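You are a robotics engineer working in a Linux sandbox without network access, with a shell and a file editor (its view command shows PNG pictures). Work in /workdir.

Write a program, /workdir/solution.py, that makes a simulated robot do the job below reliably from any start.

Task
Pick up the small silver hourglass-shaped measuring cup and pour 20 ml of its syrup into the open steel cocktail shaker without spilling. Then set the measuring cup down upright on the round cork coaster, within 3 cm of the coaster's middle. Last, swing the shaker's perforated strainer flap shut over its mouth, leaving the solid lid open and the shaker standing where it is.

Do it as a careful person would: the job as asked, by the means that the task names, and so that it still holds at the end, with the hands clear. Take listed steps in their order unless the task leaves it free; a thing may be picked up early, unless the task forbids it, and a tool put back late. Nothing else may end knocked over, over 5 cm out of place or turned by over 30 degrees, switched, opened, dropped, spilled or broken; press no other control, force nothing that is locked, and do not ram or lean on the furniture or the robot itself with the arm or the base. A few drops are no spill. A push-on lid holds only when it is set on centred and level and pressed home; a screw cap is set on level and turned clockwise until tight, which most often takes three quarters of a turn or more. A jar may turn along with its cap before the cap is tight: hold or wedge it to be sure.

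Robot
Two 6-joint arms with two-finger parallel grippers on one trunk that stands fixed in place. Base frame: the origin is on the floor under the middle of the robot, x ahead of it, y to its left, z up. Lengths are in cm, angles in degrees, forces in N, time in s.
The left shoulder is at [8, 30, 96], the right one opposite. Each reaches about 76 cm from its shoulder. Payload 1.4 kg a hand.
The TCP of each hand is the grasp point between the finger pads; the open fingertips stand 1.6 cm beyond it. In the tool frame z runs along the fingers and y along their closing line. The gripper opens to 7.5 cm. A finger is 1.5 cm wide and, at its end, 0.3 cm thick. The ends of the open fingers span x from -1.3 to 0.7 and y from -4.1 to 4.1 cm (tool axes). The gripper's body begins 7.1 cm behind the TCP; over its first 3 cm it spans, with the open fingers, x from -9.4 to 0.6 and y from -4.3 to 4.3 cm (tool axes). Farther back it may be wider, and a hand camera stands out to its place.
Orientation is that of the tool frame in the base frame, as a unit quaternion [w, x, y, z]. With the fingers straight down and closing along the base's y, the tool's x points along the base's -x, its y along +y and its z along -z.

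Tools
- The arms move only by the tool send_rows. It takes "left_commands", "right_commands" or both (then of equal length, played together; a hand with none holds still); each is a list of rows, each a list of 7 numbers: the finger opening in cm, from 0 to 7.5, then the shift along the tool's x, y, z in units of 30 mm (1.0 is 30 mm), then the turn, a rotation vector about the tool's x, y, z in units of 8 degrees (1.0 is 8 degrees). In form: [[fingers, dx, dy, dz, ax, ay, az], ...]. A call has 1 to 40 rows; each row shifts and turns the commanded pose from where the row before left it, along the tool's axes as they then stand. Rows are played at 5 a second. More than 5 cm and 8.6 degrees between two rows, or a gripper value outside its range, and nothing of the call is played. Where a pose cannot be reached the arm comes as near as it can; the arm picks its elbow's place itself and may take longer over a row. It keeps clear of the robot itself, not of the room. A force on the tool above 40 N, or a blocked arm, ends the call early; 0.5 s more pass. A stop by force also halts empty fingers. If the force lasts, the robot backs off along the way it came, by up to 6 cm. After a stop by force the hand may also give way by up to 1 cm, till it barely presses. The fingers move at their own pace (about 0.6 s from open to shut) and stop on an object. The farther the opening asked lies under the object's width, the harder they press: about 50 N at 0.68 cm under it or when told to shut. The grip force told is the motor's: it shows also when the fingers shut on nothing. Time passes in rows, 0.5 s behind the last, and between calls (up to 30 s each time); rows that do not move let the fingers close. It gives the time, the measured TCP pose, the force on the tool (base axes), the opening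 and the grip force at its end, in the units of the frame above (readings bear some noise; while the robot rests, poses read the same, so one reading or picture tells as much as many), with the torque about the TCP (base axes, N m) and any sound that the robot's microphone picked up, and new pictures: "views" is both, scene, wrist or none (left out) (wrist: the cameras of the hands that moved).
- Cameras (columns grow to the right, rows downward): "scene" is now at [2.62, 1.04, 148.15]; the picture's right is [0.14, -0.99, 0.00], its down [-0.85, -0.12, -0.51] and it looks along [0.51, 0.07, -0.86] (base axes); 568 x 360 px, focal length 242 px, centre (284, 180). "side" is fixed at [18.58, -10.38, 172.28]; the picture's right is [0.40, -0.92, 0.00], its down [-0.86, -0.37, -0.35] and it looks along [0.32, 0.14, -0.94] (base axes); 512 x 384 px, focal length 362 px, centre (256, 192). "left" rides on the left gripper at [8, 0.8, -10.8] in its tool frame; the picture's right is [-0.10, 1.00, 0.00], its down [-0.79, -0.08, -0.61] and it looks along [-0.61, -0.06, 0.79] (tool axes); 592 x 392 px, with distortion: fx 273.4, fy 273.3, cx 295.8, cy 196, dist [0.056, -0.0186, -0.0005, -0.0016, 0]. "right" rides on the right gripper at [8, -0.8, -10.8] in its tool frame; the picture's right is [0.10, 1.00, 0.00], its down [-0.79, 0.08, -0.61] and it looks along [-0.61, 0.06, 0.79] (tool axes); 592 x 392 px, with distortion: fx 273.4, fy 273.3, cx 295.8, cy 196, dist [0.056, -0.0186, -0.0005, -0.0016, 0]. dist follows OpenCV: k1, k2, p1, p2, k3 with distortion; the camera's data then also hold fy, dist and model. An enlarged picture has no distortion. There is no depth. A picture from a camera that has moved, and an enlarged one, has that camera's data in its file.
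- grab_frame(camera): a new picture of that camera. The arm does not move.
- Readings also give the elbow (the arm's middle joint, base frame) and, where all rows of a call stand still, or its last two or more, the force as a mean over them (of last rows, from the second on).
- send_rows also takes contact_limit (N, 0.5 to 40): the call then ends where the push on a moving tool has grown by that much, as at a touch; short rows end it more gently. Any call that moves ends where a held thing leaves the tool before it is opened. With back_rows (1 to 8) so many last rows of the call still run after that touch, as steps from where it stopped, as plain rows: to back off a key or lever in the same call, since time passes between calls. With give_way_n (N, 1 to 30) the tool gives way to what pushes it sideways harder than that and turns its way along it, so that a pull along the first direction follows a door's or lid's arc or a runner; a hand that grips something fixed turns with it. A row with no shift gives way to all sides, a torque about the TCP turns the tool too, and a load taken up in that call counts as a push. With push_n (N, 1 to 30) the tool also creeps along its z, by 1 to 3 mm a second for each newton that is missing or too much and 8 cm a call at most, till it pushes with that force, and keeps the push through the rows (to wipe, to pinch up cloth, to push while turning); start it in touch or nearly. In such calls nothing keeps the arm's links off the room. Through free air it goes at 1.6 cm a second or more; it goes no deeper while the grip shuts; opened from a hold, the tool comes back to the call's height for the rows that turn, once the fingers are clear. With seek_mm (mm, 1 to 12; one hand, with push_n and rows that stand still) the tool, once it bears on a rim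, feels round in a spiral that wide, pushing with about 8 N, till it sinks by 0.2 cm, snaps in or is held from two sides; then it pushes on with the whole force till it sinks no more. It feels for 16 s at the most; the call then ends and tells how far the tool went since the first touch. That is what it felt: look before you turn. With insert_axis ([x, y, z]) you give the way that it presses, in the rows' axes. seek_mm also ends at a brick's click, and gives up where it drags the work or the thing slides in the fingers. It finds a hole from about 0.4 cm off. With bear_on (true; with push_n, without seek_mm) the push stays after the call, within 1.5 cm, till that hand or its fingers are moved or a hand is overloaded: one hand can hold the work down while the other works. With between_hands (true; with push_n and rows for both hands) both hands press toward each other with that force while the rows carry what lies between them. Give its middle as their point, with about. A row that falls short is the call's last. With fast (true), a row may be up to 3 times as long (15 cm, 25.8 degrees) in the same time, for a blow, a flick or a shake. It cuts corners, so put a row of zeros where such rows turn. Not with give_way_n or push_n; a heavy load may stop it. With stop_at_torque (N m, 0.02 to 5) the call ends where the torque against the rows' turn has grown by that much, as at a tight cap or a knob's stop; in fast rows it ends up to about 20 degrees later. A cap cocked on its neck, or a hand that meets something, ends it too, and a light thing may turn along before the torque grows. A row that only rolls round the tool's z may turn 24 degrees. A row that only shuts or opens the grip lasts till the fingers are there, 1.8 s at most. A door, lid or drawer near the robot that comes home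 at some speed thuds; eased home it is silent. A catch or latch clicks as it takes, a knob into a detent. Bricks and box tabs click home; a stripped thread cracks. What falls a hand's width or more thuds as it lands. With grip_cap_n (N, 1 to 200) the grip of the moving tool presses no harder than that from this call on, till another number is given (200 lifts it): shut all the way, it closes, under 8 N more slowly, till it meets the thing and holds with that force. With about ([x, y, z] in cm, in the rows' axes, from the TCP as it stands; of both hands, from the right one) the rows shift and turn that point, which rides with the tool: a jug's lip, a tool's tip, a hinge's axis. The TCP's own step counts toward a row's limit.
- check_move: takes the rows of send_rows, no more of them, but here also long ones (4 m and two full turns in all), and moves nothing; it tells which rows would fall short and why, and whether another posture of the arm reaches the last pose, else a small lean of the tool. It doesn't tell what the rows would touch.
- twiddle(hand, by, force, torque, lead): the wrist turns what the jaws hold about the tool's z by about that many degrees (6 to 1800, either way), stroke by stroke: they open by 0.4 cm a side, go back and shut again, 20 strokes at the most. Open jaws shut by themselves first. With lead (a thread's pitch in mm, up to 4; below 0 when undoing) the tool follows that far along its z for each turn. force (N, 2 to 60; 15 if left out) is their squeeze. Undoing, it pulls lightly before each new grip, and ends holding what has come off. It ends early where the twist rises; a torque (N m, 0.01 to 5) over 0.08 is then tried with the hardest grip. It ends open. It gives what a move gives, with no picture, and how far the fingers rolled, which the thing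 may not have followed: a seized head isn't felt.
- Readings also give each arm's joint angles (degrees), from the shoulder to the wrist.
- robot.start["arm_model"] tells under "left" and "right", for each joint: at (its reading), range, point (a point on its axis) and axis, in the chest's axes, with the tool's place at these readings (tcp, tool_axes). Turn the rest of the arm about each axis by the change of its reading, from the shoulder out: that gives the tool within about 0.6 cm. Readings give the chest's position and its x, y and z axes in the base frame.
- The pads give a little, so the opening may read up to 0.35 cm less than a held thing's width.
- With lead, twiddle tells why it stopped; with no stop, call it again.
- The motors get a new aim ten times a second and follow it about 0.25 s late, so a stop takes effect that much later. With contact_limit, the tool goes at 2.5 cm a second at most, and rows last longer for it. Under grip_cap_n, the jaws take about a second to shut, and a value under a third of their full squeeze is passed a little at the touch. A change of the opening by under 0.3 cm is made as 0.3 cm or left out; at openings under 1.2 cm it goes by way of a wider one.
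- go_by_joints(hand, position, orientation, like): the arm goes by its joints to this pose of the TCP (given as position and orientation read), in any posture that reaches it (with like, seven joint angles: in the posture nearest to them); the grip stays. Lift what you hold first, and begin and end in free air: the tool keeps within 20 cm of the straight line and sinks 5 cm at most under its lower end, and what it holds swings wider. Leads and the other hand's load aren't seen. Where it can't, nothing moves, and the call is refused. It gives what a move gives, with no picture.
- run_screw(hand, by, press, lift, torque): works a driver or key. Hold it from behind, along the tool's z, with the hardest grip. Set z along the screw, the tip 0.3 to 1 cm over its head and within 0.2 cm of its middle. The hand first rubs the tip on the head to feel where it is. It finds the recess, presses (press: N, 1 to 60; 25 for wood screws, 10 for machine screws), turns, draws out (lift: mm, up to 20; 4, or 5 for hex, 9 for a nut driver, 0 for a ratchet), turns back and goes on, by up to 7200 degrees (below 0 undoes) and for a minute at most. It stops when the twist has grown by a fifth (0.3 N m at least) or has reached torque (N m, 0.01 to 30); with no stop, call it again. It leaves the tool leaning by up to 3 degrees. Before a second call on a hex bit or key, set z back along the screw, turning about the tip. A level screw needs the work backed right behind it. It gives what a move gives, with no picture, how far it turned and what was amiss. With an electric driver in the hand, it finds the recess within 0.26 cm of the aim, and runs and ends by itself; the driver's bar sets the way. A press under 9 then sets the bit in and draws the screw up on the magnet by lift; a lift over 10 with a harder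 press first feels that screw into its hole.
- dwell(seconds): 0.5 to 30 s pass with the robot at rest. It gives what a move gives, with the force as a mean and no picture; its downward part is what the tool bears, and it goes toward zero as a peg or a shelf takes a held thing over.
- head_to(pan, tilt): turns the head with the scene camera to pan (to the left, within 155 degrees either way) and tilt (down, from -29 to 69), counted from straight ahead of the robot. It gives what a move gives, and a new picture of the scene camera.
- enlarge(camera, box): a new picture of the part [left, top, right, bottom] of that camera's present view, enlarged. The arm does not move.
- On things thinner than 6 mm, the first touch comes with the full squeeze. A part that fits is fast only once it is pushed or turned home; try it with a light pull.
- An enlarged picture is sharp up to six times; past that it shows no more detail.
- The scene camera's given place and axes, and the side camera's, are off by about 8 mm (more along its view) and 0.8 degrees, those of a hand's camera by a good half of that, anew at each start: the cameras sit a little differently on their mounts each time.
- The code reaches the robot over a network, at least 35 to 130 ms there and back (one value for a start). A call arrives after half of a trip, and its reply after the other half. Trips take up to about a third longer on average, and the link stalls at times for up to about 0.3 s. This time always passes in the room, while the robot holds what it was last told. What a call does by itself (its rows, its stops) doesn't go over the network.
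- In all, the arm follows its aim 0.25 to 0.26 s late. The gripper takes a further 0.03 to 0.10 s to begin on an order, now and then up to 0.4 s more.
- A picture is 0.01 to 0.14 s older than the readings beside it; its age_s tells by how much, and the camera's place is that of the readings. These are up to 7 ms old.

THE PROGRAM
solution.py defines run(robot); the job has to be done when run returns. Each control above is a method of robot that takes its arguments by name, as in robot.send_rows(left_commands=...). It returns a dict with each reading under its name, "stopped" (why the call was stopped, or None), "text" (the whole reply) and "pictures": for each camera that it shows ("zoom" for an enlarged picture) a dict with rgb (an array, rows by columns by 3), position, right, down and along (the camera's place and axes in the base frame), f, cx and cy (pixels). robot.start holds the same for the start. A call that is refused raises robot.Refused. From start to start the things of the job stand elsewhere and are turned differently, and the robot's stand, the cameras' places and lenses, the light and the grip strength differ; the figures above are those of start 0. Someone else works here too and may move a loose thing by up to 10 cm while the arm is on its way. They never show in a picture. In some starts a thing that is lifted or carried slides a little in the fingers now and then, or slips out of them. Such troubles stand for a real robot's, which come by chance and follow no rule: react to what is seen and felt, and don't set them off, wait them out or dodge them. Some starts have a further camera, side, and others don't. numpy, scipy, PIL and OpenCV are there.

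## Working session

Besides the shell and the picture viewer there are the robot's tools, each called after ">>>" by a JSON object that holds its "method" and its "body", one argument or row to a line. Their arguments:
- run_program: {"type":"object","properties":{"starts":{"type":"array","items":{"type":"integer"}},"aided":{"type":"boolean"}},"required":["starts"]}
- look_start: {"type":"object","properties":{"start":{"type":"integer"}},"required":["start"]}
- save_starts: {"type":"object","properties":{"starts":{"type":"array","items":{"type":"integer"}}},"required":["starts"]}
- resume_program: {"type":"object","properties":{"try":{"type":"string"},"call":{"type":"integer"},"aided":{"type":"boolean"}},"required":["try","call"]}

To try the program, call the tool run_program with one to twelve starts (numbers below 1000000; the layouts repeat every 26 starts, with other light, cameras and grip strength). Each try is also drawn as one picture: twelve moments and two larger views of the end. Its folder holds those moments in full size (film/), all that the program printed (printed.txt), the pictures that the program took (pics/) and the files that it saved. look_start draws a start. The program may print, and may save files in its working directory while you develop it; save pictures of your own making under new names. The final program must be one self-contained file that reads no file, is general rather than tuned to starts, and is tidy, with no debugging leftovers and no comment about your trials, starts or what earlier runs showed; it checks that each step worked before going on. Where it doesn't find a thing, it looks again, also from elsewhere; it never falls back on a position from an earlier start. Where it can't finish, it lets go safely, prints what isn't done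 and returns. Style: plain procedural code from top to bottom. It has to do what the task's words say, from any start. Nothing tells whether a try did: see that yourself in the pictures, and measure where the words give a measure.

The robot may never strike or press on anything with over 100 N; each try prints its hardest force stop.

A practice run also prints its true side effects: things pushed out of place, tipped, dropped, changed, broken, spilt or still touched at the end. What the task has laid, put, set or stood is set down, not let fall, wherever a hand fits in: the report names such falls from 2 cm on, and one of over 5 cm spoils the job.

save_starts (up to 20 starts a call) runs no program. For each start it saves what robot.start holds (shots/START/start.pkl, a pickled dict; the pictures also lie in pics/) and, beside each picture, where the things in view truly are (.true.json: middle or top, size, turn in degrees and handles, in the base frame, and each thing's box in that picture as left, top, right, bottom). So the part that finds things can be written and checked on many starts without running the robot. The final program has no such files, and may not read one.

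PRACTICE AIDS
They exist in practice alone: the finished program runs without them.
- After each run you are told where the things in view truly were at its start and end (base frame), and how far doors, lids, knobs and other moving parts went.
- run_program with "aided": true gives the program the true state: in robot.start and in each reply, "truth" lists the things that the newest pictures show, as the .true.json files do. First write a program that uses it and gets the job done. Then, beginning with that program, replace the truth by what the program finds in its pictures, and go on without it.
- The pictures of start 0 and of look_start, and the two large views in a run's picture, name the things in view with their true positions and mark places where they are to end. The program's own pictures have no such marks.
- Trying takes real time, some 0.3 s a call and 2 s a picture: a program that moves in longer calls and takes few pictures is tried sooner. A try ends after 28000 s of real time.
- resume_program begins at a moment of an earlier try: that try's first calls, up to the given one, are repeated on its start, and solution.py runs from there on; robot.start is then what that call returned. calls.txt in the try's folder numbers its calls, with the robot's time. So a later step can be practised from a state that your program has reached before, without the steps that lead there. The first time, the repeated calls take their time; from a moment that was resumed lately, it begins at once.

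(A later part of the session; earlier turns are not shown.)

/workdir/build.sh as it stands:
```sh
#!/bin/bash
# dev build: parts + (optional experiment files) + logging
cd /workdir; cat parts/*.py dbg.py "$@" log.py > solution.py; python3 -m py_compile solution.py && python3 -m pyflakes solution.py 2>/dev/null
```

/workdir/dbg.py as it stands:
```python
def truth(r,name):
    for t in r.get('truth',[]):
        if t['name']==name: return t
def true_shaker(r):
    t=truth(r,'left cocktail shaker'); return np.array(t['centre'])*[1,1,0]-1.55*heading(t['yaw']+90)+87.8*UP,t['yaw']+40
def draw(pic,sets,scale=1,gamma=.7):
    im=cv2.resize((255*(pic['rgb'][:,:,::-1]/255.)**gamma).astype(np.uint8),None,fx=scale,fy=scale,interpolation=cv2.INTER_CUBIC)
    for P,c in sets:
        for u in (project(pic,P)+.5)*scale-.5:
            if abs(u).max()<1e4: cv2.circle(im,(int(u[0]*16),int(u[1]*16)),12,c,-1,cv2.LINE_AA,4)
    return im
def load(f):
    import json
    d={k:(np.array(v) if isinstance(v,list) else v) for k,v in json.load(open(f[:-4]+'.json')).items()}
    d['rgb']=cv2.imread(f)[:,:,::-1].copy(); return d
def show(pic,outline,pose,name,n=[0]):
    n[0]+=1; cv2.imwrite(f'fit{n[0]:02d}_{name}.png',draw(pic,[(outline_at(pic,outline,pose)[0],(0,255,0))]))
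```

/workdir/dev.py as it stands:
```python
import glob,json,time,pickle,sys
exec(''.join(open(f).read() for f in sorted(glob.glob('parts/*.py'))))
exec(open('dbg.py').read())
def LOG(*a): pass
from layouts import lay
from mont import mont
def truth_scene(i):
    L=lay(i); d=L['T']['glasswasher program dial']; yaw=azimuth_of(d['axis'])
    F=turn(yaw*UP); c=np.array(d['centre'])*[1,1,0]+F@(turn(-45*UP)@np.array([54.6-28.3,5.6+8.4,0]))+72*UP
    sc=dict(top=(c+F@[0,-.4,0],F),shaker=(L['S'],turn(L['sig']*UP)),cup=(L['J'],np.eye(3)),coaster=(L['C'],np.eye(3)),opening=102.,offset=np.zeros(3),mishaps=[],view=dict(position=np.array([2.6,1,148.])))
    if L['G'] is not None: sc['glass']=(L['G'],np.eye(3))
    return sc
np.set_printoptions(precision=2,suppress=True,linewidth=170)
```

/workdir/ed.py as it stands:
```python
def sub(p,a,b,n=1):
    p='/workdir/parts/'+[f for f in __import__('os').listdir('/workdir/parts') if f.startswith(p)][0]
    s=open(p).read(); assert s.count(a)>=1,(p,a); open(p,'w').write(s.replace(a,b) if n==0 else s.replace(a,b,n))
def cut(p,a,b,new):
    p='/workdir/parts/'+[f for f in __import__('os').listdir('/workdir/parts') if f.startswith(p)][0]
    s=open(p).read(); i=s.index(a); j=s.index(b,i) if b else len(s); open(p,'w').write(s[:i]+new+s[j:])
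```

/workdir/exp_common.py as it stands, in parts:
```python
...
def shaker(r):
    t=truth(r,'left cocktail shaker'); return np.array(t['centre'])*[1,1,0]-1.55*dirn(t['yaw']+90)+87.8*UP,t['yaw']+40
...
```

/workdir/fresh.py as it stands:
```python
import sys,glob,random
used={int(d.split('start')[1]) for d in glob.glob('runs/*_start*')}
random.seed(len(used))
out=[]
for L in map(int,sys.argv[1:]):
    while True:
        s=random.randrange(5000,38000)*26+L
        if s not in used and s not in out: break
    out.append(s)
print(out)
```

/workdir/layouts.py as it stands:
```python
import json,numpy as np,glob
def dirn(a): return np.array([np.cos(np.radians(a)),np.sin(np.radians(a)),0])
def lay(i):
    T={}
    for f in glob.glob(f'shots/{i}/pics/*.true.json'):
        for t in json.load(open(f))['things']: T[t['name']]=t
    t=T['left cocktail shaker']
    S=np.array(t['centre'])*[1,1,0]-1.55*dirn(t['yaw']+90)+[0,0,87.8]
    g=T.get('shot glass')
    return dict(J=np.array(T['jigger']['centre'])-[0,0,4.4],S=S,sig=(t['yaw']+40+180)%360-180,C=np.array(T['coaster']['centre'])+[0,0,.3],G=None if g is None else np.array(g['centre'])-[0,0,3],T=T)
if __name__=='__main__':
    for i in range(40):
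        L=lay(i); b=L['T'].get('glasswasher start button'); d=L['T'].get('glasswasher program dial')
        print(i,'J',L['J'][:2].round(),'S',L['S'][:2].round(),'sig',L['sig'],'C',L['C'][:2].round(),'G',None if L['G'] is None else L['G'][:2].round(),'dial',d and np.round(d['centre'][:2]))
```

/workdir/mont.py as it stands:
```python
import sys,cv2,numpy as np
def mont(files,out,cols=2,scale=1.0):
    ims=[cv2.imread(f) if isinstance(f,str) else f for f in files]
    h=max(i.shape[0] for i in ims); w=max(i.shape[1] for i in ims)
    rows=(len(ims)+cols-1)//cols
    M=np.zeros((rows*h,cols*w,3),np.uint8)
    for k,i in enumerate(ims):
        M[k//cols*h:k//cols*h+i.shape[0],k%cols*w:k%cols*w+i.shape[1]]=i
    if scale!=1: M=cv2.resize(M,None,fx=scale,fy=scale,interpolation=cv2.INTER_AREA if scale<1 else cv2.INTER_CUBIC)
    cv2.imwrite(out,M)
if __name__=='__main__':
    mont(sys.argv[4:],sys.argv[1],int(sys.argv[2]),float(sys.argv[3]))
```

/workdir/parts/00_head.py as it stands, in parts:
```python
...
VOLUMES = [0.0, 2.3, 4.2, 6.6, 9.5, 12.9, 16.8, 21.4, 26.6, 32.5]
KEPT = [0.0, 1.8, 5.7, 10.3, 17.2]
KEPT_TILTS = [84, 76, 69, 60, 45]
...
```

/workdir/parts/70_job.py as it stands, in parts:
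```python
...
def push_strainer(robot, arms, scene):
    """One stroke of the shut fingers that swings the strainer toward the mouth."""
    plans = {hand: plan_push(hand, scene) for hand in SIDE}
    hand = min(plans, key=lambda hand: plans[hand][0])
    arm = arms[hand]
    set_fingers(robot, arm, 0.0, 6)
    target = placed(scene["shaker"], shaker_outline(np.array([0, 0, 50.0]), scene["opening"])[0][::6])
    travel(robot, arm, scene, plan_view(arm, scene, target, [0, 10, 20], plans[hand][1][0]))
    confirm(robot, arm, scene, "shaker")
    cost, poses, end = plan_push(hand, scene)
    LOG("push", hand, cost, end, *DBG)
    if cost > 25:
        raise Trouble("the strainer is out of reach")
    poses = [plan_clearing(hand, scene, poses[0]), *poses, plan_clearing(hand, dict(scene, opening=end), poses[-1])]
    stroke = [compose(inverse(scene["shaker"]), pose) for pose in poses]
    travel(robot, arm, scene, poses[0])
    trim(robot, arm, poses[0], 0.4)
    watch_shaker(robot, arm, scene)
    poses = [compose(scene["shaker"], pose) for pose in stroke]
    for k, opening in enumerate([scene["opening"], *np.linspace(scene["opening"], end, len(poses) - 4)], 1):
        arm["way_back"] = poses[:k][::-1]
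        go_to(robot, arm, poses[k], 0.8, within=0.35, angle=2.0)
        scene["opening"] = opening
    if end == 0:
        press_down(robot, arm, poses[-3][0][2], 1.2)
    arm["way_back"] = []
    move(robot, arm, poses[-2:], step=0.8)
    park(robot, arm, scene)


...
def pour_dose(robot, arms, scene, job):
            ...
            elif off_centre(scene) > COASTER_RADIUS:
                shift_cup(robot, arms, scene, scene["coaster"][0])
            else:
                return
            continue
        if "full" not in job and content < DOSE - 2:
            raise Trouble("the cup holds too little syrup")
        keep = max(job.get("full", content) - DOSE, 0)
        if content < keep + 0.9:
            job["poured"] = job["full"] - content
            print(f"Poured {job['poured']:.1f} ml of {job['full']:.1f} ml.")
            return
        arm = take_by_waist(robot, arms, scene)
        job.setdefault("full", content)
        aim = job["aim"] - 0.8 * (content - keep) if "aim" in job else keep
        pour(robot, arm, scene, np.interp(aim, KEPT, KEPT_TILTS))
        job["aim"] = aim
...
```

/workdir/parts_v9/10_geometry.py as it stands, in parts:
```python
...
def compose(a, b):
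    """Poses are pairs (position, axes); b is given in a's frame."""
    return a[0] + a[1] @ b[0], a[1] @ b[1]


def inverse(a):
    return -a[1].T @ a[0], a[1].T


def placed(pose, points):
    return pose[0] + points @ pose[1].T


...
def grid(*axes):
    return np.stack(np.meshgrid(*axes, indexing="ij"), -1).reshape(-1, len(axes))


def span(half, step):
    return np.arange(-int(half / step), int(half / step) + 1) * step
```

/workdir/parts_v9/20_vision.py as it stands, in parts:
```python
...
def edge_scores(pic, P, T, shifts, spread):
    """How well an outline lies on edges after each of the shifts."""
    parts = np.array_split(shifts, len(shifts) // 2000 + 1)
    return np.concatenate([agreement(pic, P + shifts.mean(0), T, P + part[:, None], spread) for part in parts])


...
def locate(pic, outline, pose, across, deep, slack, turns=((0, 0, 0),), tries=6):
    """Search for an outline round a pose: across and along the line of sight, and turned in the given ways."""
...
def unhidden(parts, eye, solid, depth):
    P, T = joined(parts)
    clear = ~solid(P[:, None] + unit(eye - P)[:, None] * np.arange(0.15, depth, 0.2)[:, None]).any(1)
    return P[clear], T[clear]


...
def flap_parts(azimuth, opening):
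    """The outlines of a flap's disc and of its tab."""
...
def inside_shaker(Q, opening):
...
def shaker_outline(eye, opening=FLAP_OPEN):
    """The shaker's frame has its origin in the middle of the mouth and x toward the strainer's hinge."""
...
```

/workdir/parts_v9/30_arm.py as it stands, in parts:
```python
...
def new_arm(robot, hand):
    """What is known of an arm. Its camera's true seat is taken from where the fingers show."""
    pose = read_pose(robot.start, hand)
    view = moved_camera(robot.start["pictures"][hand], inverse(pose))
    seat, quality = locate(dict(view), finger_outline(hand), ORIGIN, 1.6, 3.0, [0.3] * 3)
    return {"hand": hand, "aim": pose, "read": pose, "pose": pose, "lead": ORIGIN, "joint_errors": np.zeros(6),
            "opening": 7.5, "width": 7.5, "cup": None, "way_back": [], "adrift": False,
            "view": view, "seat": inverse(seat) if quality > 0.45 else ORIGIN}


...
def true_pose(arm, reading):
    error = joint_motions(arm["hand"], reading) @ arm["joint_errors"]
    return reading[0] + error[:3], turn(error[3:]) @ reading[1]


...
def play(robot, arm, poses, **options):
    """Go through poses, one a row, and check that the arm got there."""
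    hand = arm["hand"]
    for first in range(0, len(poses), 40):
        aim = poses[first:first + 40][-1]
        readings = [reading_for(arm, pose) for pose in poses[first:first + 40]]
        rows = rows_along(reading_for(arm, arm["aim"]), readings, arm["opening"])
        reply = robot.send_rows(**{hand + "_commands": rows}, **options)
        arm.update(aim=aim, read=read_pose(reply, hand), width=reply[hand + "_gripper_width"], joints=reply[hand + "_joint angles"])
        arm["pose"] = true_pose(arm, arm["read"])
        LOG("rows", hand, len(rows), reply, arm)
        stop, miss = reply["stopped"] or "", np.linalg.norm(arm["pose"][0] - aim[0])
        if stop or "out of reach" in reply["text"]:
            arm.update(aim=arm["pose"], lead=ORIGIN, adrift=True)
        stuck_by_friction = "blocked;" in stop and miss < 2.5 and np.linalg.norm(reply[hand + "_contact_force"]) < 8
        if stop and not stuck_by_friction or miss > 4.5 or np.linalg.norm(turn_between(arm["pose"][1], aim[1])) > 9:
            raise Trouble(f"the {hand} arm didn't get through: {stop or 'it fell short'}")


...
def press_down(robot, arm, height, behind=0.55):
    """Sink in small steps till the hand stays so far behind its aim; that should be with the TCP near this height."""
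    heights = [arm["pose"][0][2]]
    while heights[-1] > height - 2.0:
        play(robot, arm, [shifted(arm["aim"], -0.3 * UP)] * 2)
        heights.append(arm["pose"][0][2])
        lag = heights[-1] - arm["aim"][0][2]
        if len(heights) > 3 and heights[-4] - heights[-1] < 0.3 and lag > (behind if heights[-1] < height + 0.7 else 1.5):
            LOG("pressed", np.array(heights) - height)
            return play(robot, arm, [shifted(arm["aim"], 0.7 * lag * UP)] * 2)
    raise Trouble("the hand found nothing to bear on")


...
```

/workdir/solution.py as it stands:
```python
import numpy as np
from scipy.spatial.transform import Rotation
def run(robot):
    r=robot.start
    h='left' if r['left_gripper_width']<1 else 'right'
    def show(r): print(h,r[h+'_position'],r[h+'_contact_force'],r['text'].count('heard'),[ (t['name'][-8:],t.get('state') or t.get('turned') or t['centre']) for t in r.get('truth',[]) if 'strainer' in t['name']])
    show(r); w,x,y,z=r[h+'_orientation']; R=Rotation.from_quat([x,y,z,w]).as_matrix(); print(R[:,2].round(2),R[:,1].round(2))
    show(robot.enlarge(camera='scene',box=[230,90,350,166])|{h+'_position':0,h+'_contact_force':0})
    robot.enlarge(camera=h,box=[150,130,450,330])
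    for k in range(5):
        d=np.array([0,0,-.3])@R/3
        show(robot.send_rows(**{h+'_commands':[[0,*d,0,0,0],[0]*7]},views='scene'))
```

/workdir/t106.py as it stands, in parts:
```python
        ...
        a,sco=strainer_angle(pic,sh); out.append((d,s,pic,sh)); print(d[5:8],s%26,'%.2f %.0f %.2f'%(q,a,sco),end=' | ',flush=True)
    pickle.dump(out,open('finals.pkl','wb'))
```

>>> {"method": "resume_program", "body": {
  "try": "047_start277538",
  "call": 269,
  "aided": true
}}

```text
start 277538: the program ran to its end; ended at 330 s after 7 calls; force stops 0; side effects: shaker left strainer is still touched; picture: runs/050_start277538/film.png
truly, at the start (base frame, cm): jigger middle [39.2, 1.6, 76.4], turned 177.0 degrees; left cocktail shaker middle [64.5, 8.3, 79.9], turned -108.0 degrees; coaster middle [55.1, 0.1, 72.3], turned 142.0 degrees; left cocktail shaker strainer middle [64.8, 4.3, 92.5], turned to 102.0 degrees (shut 0.0, open 104.0); shot glass middle [58.1, 29.8, 75.0], turned 45.0 degrees; glasswasher start button middle [47.4, -26.2, 64.1], slid to -0.0 (shut 0.0, open 0.2); left cocktail shaker lid middle [67.8, 11.9, 91.9], turned to 102.1 degrees (shut 0.0, open 104.0); glasswasher program dial middle [28.3, -8.4, 64.7], turned to 0.0 degrees (shut 0.0, open 240.0)
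truly, at the end (base frame, cm): jigger middle [55.9, 0.5, 77.0], turned 179.0 degrees; left cocktail shaker middle [64.5, 8.3, 79.9], turned -108.0 degrees; coaster middle [55.1, 0.1, 72.3], turned 142.0 degrees; left cocktail shaker strainer middle [62.7, 9.3, 87.5], turned to -0.0 degrees (shut 0.0, open 104.0); left cocktail shaker lid middle [67.9, 11.9, 91.8], turned to 103.1 degrees (shut 0.0, open 104.0); shot glass middle [58.1, 29.8, 75.0], turned 45.0 degrees; machine isolator switch middle [89.4, 1.0, 101.2], turned to 90.0 degrees (shut 0.0, open 90.0); glasswasher program dial middle [28.3, -8.4, 64.7], turned to 0.0 degrees (shut 0.0, open 240.0)
truly, parts that move: left cocktail shaker strainer turns from 0 (shut) to 104 (open) degrees: 102 at the start, -0 to 102.1 on the way, -0 at the end; glasswasher start button slides from 0 (shut) to 2 (open) mm: -0 at the start, -0 to -0 on the way, -0 at the end; left cocktail shaker lid turns from 0 (shut) to 104 (open) degrees: 102.1 at the start, 102.1 to 103.1 on the way, 103.1 at the end; glasswasher program dial turns from 0 (shut) to 240 (open) degrees: 0 at the start, 0 to 0 on the way, 0 at the end; glasswasher door turns from 0 (shut) to 88 (open) degrees: -0 at the start, -0 to -0 on the way, -0 at the end; machine isolator switch turns from 0 (shut) to 90 (open) degrees: 90 at the start, 90 to 90 on the way, 90 at the end
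right [62.27, 7.6, 88.84] [0.1, -0.4, 1.5] 0 [('strainer', [62.7, 9.3, 88.1])]
[ 0.56  0.57 -0.6 ] [-0.6  -0.22 -0.77]
right 0 0 0 [('strainer', [62.7, 9.3, 88.1])]
right [62.34, 7.66, 88.67] [-0.7, -0.6, 2.3] 0 [('strainer', [62.7, 9.3, 87.9])]
right [62.39, 7.69, 88.55] [-0.9, 0.1, 2.2] 0 [('strainer', [62.7, 9.3, 87.8])]
right [62.41, 7.7, 88.3] [-0.5, 0.2, 2.0] 1 [('strainer', [62.7, 9.3, 87.5])]
right [62.45, 7.75, 88.28] [1.2, 0.5, 1.5] 0 [('strainer', [62.7, 9.3, 87.5])]
right [62.53, 7.79, 88.24] [0.2, 0.4, 2.6] 0 [('strainer', [62.7, 9.3, 87.5])]
```

```bash
cd /workdir && cp solution_046.py solution.py; for d in runs/04[0135]_*; do echo "$(basename $d) $(grep -h 'heard' $d/log.txt | sed 's/ rows.*\] *\(.*heard.*\)/ \1/' | cut -c1-70 | tr '\n' '|') P $(grep -h pressed $d/log.txt | tail -1 | cut -c1-110)"; done | head -36
```

```text
040_start205907 383 heard: thud| P 386 pressed [ 0.04 -0.16 -0.38 -0.61 -0.7  -0.76 -0.82]
040_start232126 315 heard: thud| P 317 pressed [ 0.16 -0.01 -0.43 -0.62 -0.65 -0.64]
040_start251003 248 heard: thud| P 250 pressed [ 0.16 -0.17 -0.45 -0.55 -0.63 -0.65]
040_start381910 428 heard: thud| P 430 pressed [ 0.15  0.03 -0.28 -0.28 -0.4  -0.42 -0.57 -0.77 -0.78 -0.83]
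040_start498668 314 heard: thud| P 317 pressed [ 0.1  -0.12 -0.4  -0.42 -0.44 -0.44]
040_start681105 348 heard: thud| P 351 pressed [-0.07 -0.18 -0.56 -0.79 -1.31 -1.4  -1.52 -1.59]
040_start719387 288 heard: thud| P 292 pressed [ 0.12 -0.22 -0.47 -0.59 -0.76 -0.81 -0.91 -1.06]
040_start84560 287 heard: thud| P 282 pressed [ 0.22 -0.09 -0.31 -0.32 -0.34]
040_start89679 304 heard: thud| P 306 pressed [ 0.15 -0.22 -0.41 -0.55 -0.59 -0.62]
040_start926502 325 heard: thud| P 327 pressed [-0.1  -0.28 -0.52 -0.54 -0.56]
040_start953713 320 heard: thud| P 323 pressed [ 0.28 -0.03 -0.3  -0.51 -0.56 -0.62 -0.72]
040_start978013 392 heard: thud| P 395 pressed [-0.05 -0.06 -0.09 -0.1 ]
041_start0 365 heard: thud| P 370 pressed [ 0.14 -0.13 -0.4  -0.62 -0.72 -0.87 -0.94 -1.05 -1.15]
041_start10  P 358 pressed [-0.02 -0.07 -0.15 -0.27]
041_start15 344 heard: thud| P 347 pressed [ 0.31  0.32  0.34  0.26  0.22 -0.07 -0.35 -0.58 -0.69 -0.78 -0.82]
041_start16 377 heard: thud| P 379 pressed [ 0.14 -0.02 -0.03 -0.04]
041_start17 368 heard: thud| P 370 pressed [ 0.32 -0.1  -0.29 -0.32 -0.36]
041_start21  P 216 pressed [ 1.7   1.44  1.35  1.15  0.84  0.57  0.25  0.01 -0.01 -0.04]
041_start3 441 heard: thud| P 443 pressed [ 0.28  0.11 -0.17 -0.39 -0.57 -0.8  -0.81 -0.8 ]
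041_start6 309 heard: thud| P 311 pressed [ 0.24  0.01 -0.13 -0.48 -0.63 -0.64 -0.65]
043_start13  P 70 pressed [1.81 1.78 1.83 1.85 1.39 1.27 0.84 0.59 0.16 0.13 0.12 0.1 ]
043_start14  P 133 pressed [2.01 1.99 2.03 2.13 1.96 1.5  1.29 1.   0.71 0.35 0.12 0.11 0.15]
043_start19  P 76 pressed [1.7  1.68 1.45 1.28 0.96 0.67 0.3  0.26 0.22 0.21]
043_start21  P 142 pressed [1.6  1.6  1.74 1.76 1.49 1.19 0.97 0.6  0.32 0.17 0.12 0.08]
043_start22  P 135 pressed [1.64 1.31 0.96 0.71 0.43 0.24 0.18 0.16 0.12]
043_start4  P 61 pressed [1.72 1.63 1.21 1.03 0.66 0.44 0.31 0.28 0.28]
043_start5  P 134 pressed [1.61 1.4  1.26 0.8  0.49 0.24 0.18 0.18 0.2 ]
043_start7  P 125 pressed [1.92 1.57 1.25 0.88 0.52 0.22 0.17 0.16 0.13 0.07]
043_start8  P 82 pressed [ 1.67  1.62  1.6   1.57  1.61  1.51  1.11  0.85  0.41  0.2  -0.05 -0.17 -0.21 -0.23]
043_start9  P 128 pressed [2.02 1.81 1.55 1.24 0.92 0.6  0.33 0.2  0.16 0.18]
045_start26 505 heard: thud| P 509 pressed [ 0.13  0.22 -0.12 -0.43 -0.64 -0.73 -0.85 -0.91]
045_start29 406 heard: thud| P 409 pressed [-0.09 -0.11 -0.12 -0.15]
045_start32 401 heard: thud| P 403 pressed [ 0.09 -0.17 -0.26 -0.23 -0.31]
045_start35 548 heard: thud| P 551 pressed [ 0.02 -0.17 -0.53 -0.56 -0.56 -0.62]
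045_start36 501 heard: thud| P 504 pressed [ 0.19 -0.08 -0.1  -0.13 -0.18]
045_start40 478 heard: thud| P 479 pressed [-0.17 -0.37 -0.4  -0.41]
```

```bash
cd /workdir && export OMP_NUM_THREADS=1 && cat > t107.py <<'E'
from dev import *
F=[f for f in pickle.load(open('finals.pkl','rb')) if f[0][5:8]!='044' and not (f[0][5:8]=='040' and f[1]%26==7)]
def part_angle(pic,shaker,which,sh=.1,blur=1.2):
    eye,angles,scores=placed(inverse(shaker),pic['position']),np.arange(-6,12,.5),[]
    shifts=grid(span(sh,.1),span(sh,.1),[0.]) if sh else np.zeros((1,3))
    for a in angles:
        s=0
        for k in which:
            part=flap_parts(0,a)[k]; P,T=unhidden([part],eye,lambda Q:inside_shaker(Q,a),16)
            if len(P): s=s+len(P)/max(len(P),.6*len(part[0]))*edge_scores(pic,placed(shaker,P),T@shaker[1].T,shifts,blur)
        scores.append(np.max(s))
    return angles[np.argmax(scores)]
R=[]
for d,s,pic,sh in F:
    r=[part_angle(pic,sh,[0,1]),part_angle(pic,sh,[0]),part_angle(pic,sh,[1]),part_angle(pic,sh,[1],0),part_angle(pic,sh,[0,1],0)]
    sh2,_=locate(pic,lambda eye:shaker_outline(eye,max(r[0],0)),sh,.5,.5,[1,1,2]); r+= [part_angle(pic,sh2,[0,1]),part_angle(pic,sh2,[1])]
    R.append((s,r))
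A=np.array([r for s,r in R if s!=277538]); print('mean',A.mean(0),'sd',A.std(0),'max',A.max(0),'min',A.min(0)); print([r for s,r in R if s==277538])
E
python3 t107.py; python3 - <<'E'
import pickle; S=pickle.load(open('/workdir/shots/7/start.pkl','rb')); print([k for k in S])
E
grep -h "heard" runs/04*/log.txt | sed 's/.*heard/heard/' | sort | uniq -c
```

```text
mean [-0.21 -0.44 -0.34 -0.13 -0.12 -0.06 -0.15] sd [1.04 2.18 1.08 0.95 0.91 1.08 1.19] max [2.5 7.  1.5 2.  2.  2.  2.5] min [-2.  -2.  -3.  -2.5 -2.  -2.  -3. ]
[[np.float64(3.0), np.float64(-2.0), np.float64(2.5), np.float64(3.5), np.float64(3.5), np.float64(3.5), np.float64(3.0)]]
['stopped', 'text', 'time', 'left_position', 'left_orientation', 'left_contact_force', 'left_wrist_torque', 'left_gripper_width', 'left_finger_force', 'left_joint angles', 'left_elbow', 'right_position', 'right_orientation', 'right_contact_force', 'right_wrist_torque', 'right_gripper_width', 'right_finger_force', 'right_joint angles', 'right_elbow', 'chest position', 'chest axes', 'head pan, tilt', 'pictures', 'arm_model']
      1 heard: click
     25 heard: thud
```

```bash
cd /workdir && grep -l "heard: click" runs/04*/log.txt; grep -h -B2 -A2 "heard: click" runs/04*/log.txt | cut -c1-190; echo; grep -h -A12 "282 pressed" runs/040_start84560/log.txt | cut -c1-170 | head -8; python3 - <<'E'
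from ed import *
sub('30','''            "opening": 7.5, "width": 7.5, "cup": None, "way_back": [], "adrift": False,
''','''            "opening": 7.5, "width": 7.5, "cup": None, "way_back": [], "adrift": False, "thud": False,
''')
sub('30','''        arm["pose"] = true_pose(arm, arm["read"])
        LOG("rows"''','''        arm.update(pose=true_pose(arm, arm["read"]), thud=arm["thud"] or "heard: thud" in reply["text"])
        LOG("rows"''')
sub('30','''lag > (behind if heights[-1] < height + 0.7 else 1.5):''','''lag > max(behind, 1.5 * (heights[-1] > height + 0.7)):''')
sub('70','''    """One stroke of the shut fingers that swings the strainer toward the mouth."""
''','''    """One stroke of the shut fingers that swings the strainer toward the mouth. It thuds as it comes home, else it is pressed harder."""
''')
sub('70','''    poses = [compose(scene["shaker"], pose) for pose in stroke]
''','''    poses, arm["thud"] = [compose(scene["shaker"], pose) for pose in stroke], False
''')
sub('70','''        press_down(robot, arm, poses[-3][0][2], 1.2)
''','''        press_down(robot, arm, poses[-3][0][2], 1.2)
        if not arm["thud"]:
            press_down(robot, arm, poses[-3][0][2], 2.5)
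''')
E
awk 'length>140' parts/*.py | grep -v "LOG\|DBG" | cut -c1-60
```

```text
runs/045_start45/log.txt
64 edge 3.73 [43.62 -6.51 71.87] 30
64 route 0.00 3 [44.98 -5.56 80.95] z[ 0.8   0.46 -0.4 ]
76 rows l 29 [44.9 -5.5 80.8] lag [-0.1  0.1 -0.1] lead [0. 0. 0.] F [-1.4  6.9  0.6] w 3.46 ff 40.50 q [ 57.  63.   0.  61.  49. 155.  83.]  heard: click
76 grip [ 2.48 -0.07 -0.39] z[-0.93 -0.   -0.36] 0.73 lean [2.96 1.58] #14
76 survey shaker [52.93 19.94 87.67] 0.13

282 pressed [ 0.22 -0.09 -0.31 -0.32 -0.34]
283 rows l 2 [66.1  3.5 88.6] lag [ 0.3 -0.6  0.7] lead [-0.   0.4 -1. ] F [ 3.1 -2.  -0.3] w 0.00 ff 28.90 q [ 36.  63.   0.  61.  -8. 129. -54.] 
287 rows l 13 [62.6  3.2 93.7] lag [ 0.1 -0.4 -0.8] lead [-0.   0.4 -1. ] F [ 5.9 -3.9 -1.8] w 0.00 ff 30.20 q [ 38.  52.   0.  68.  -1. 131. -52.]  heard: thud
287 route 0.43 4 [30. 35. 96.] z[ 0.44 -0.37 -0.82]
292 rows l 22 [29.9 34.8 96.2] lag [-0.1 -0.2  0.2] lead [0. 0. 0.] F [-0.9  1.   2.5] w 0.00 ff 29.50 q [-24. -19.   0. 127.  53.  59. -56.] 
292 opening 1.00 0.40 lean [-0.47 -0.14] #41
292 survey coaster [ 54.63 -13.14  72.42] 0.86
292 survey cup [ 54.75 -11.24  72.42] 0.63
```

```bash
cd /workdir && python3 - <<'E'
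from ed import *
sub('00','KEPT = [0.0, 1.8, 5.7, 10.3, 17.2]','KEPT = [0.0, 1.7, 5.2, 10.3, 17.2]')
sub('70','if content < keep + 0.9:','if content < keep + 1.1:')
E
./build.sh; cp -r parts parts_v10; python3 fresh.py 7 14 21 22 7 5 18 24 25 16 6 3
```

```text
[492525, 668396, 971615, 460924, 807463, 840481, 419034, 459912, 848457, 521394, 442344, 918921]
```

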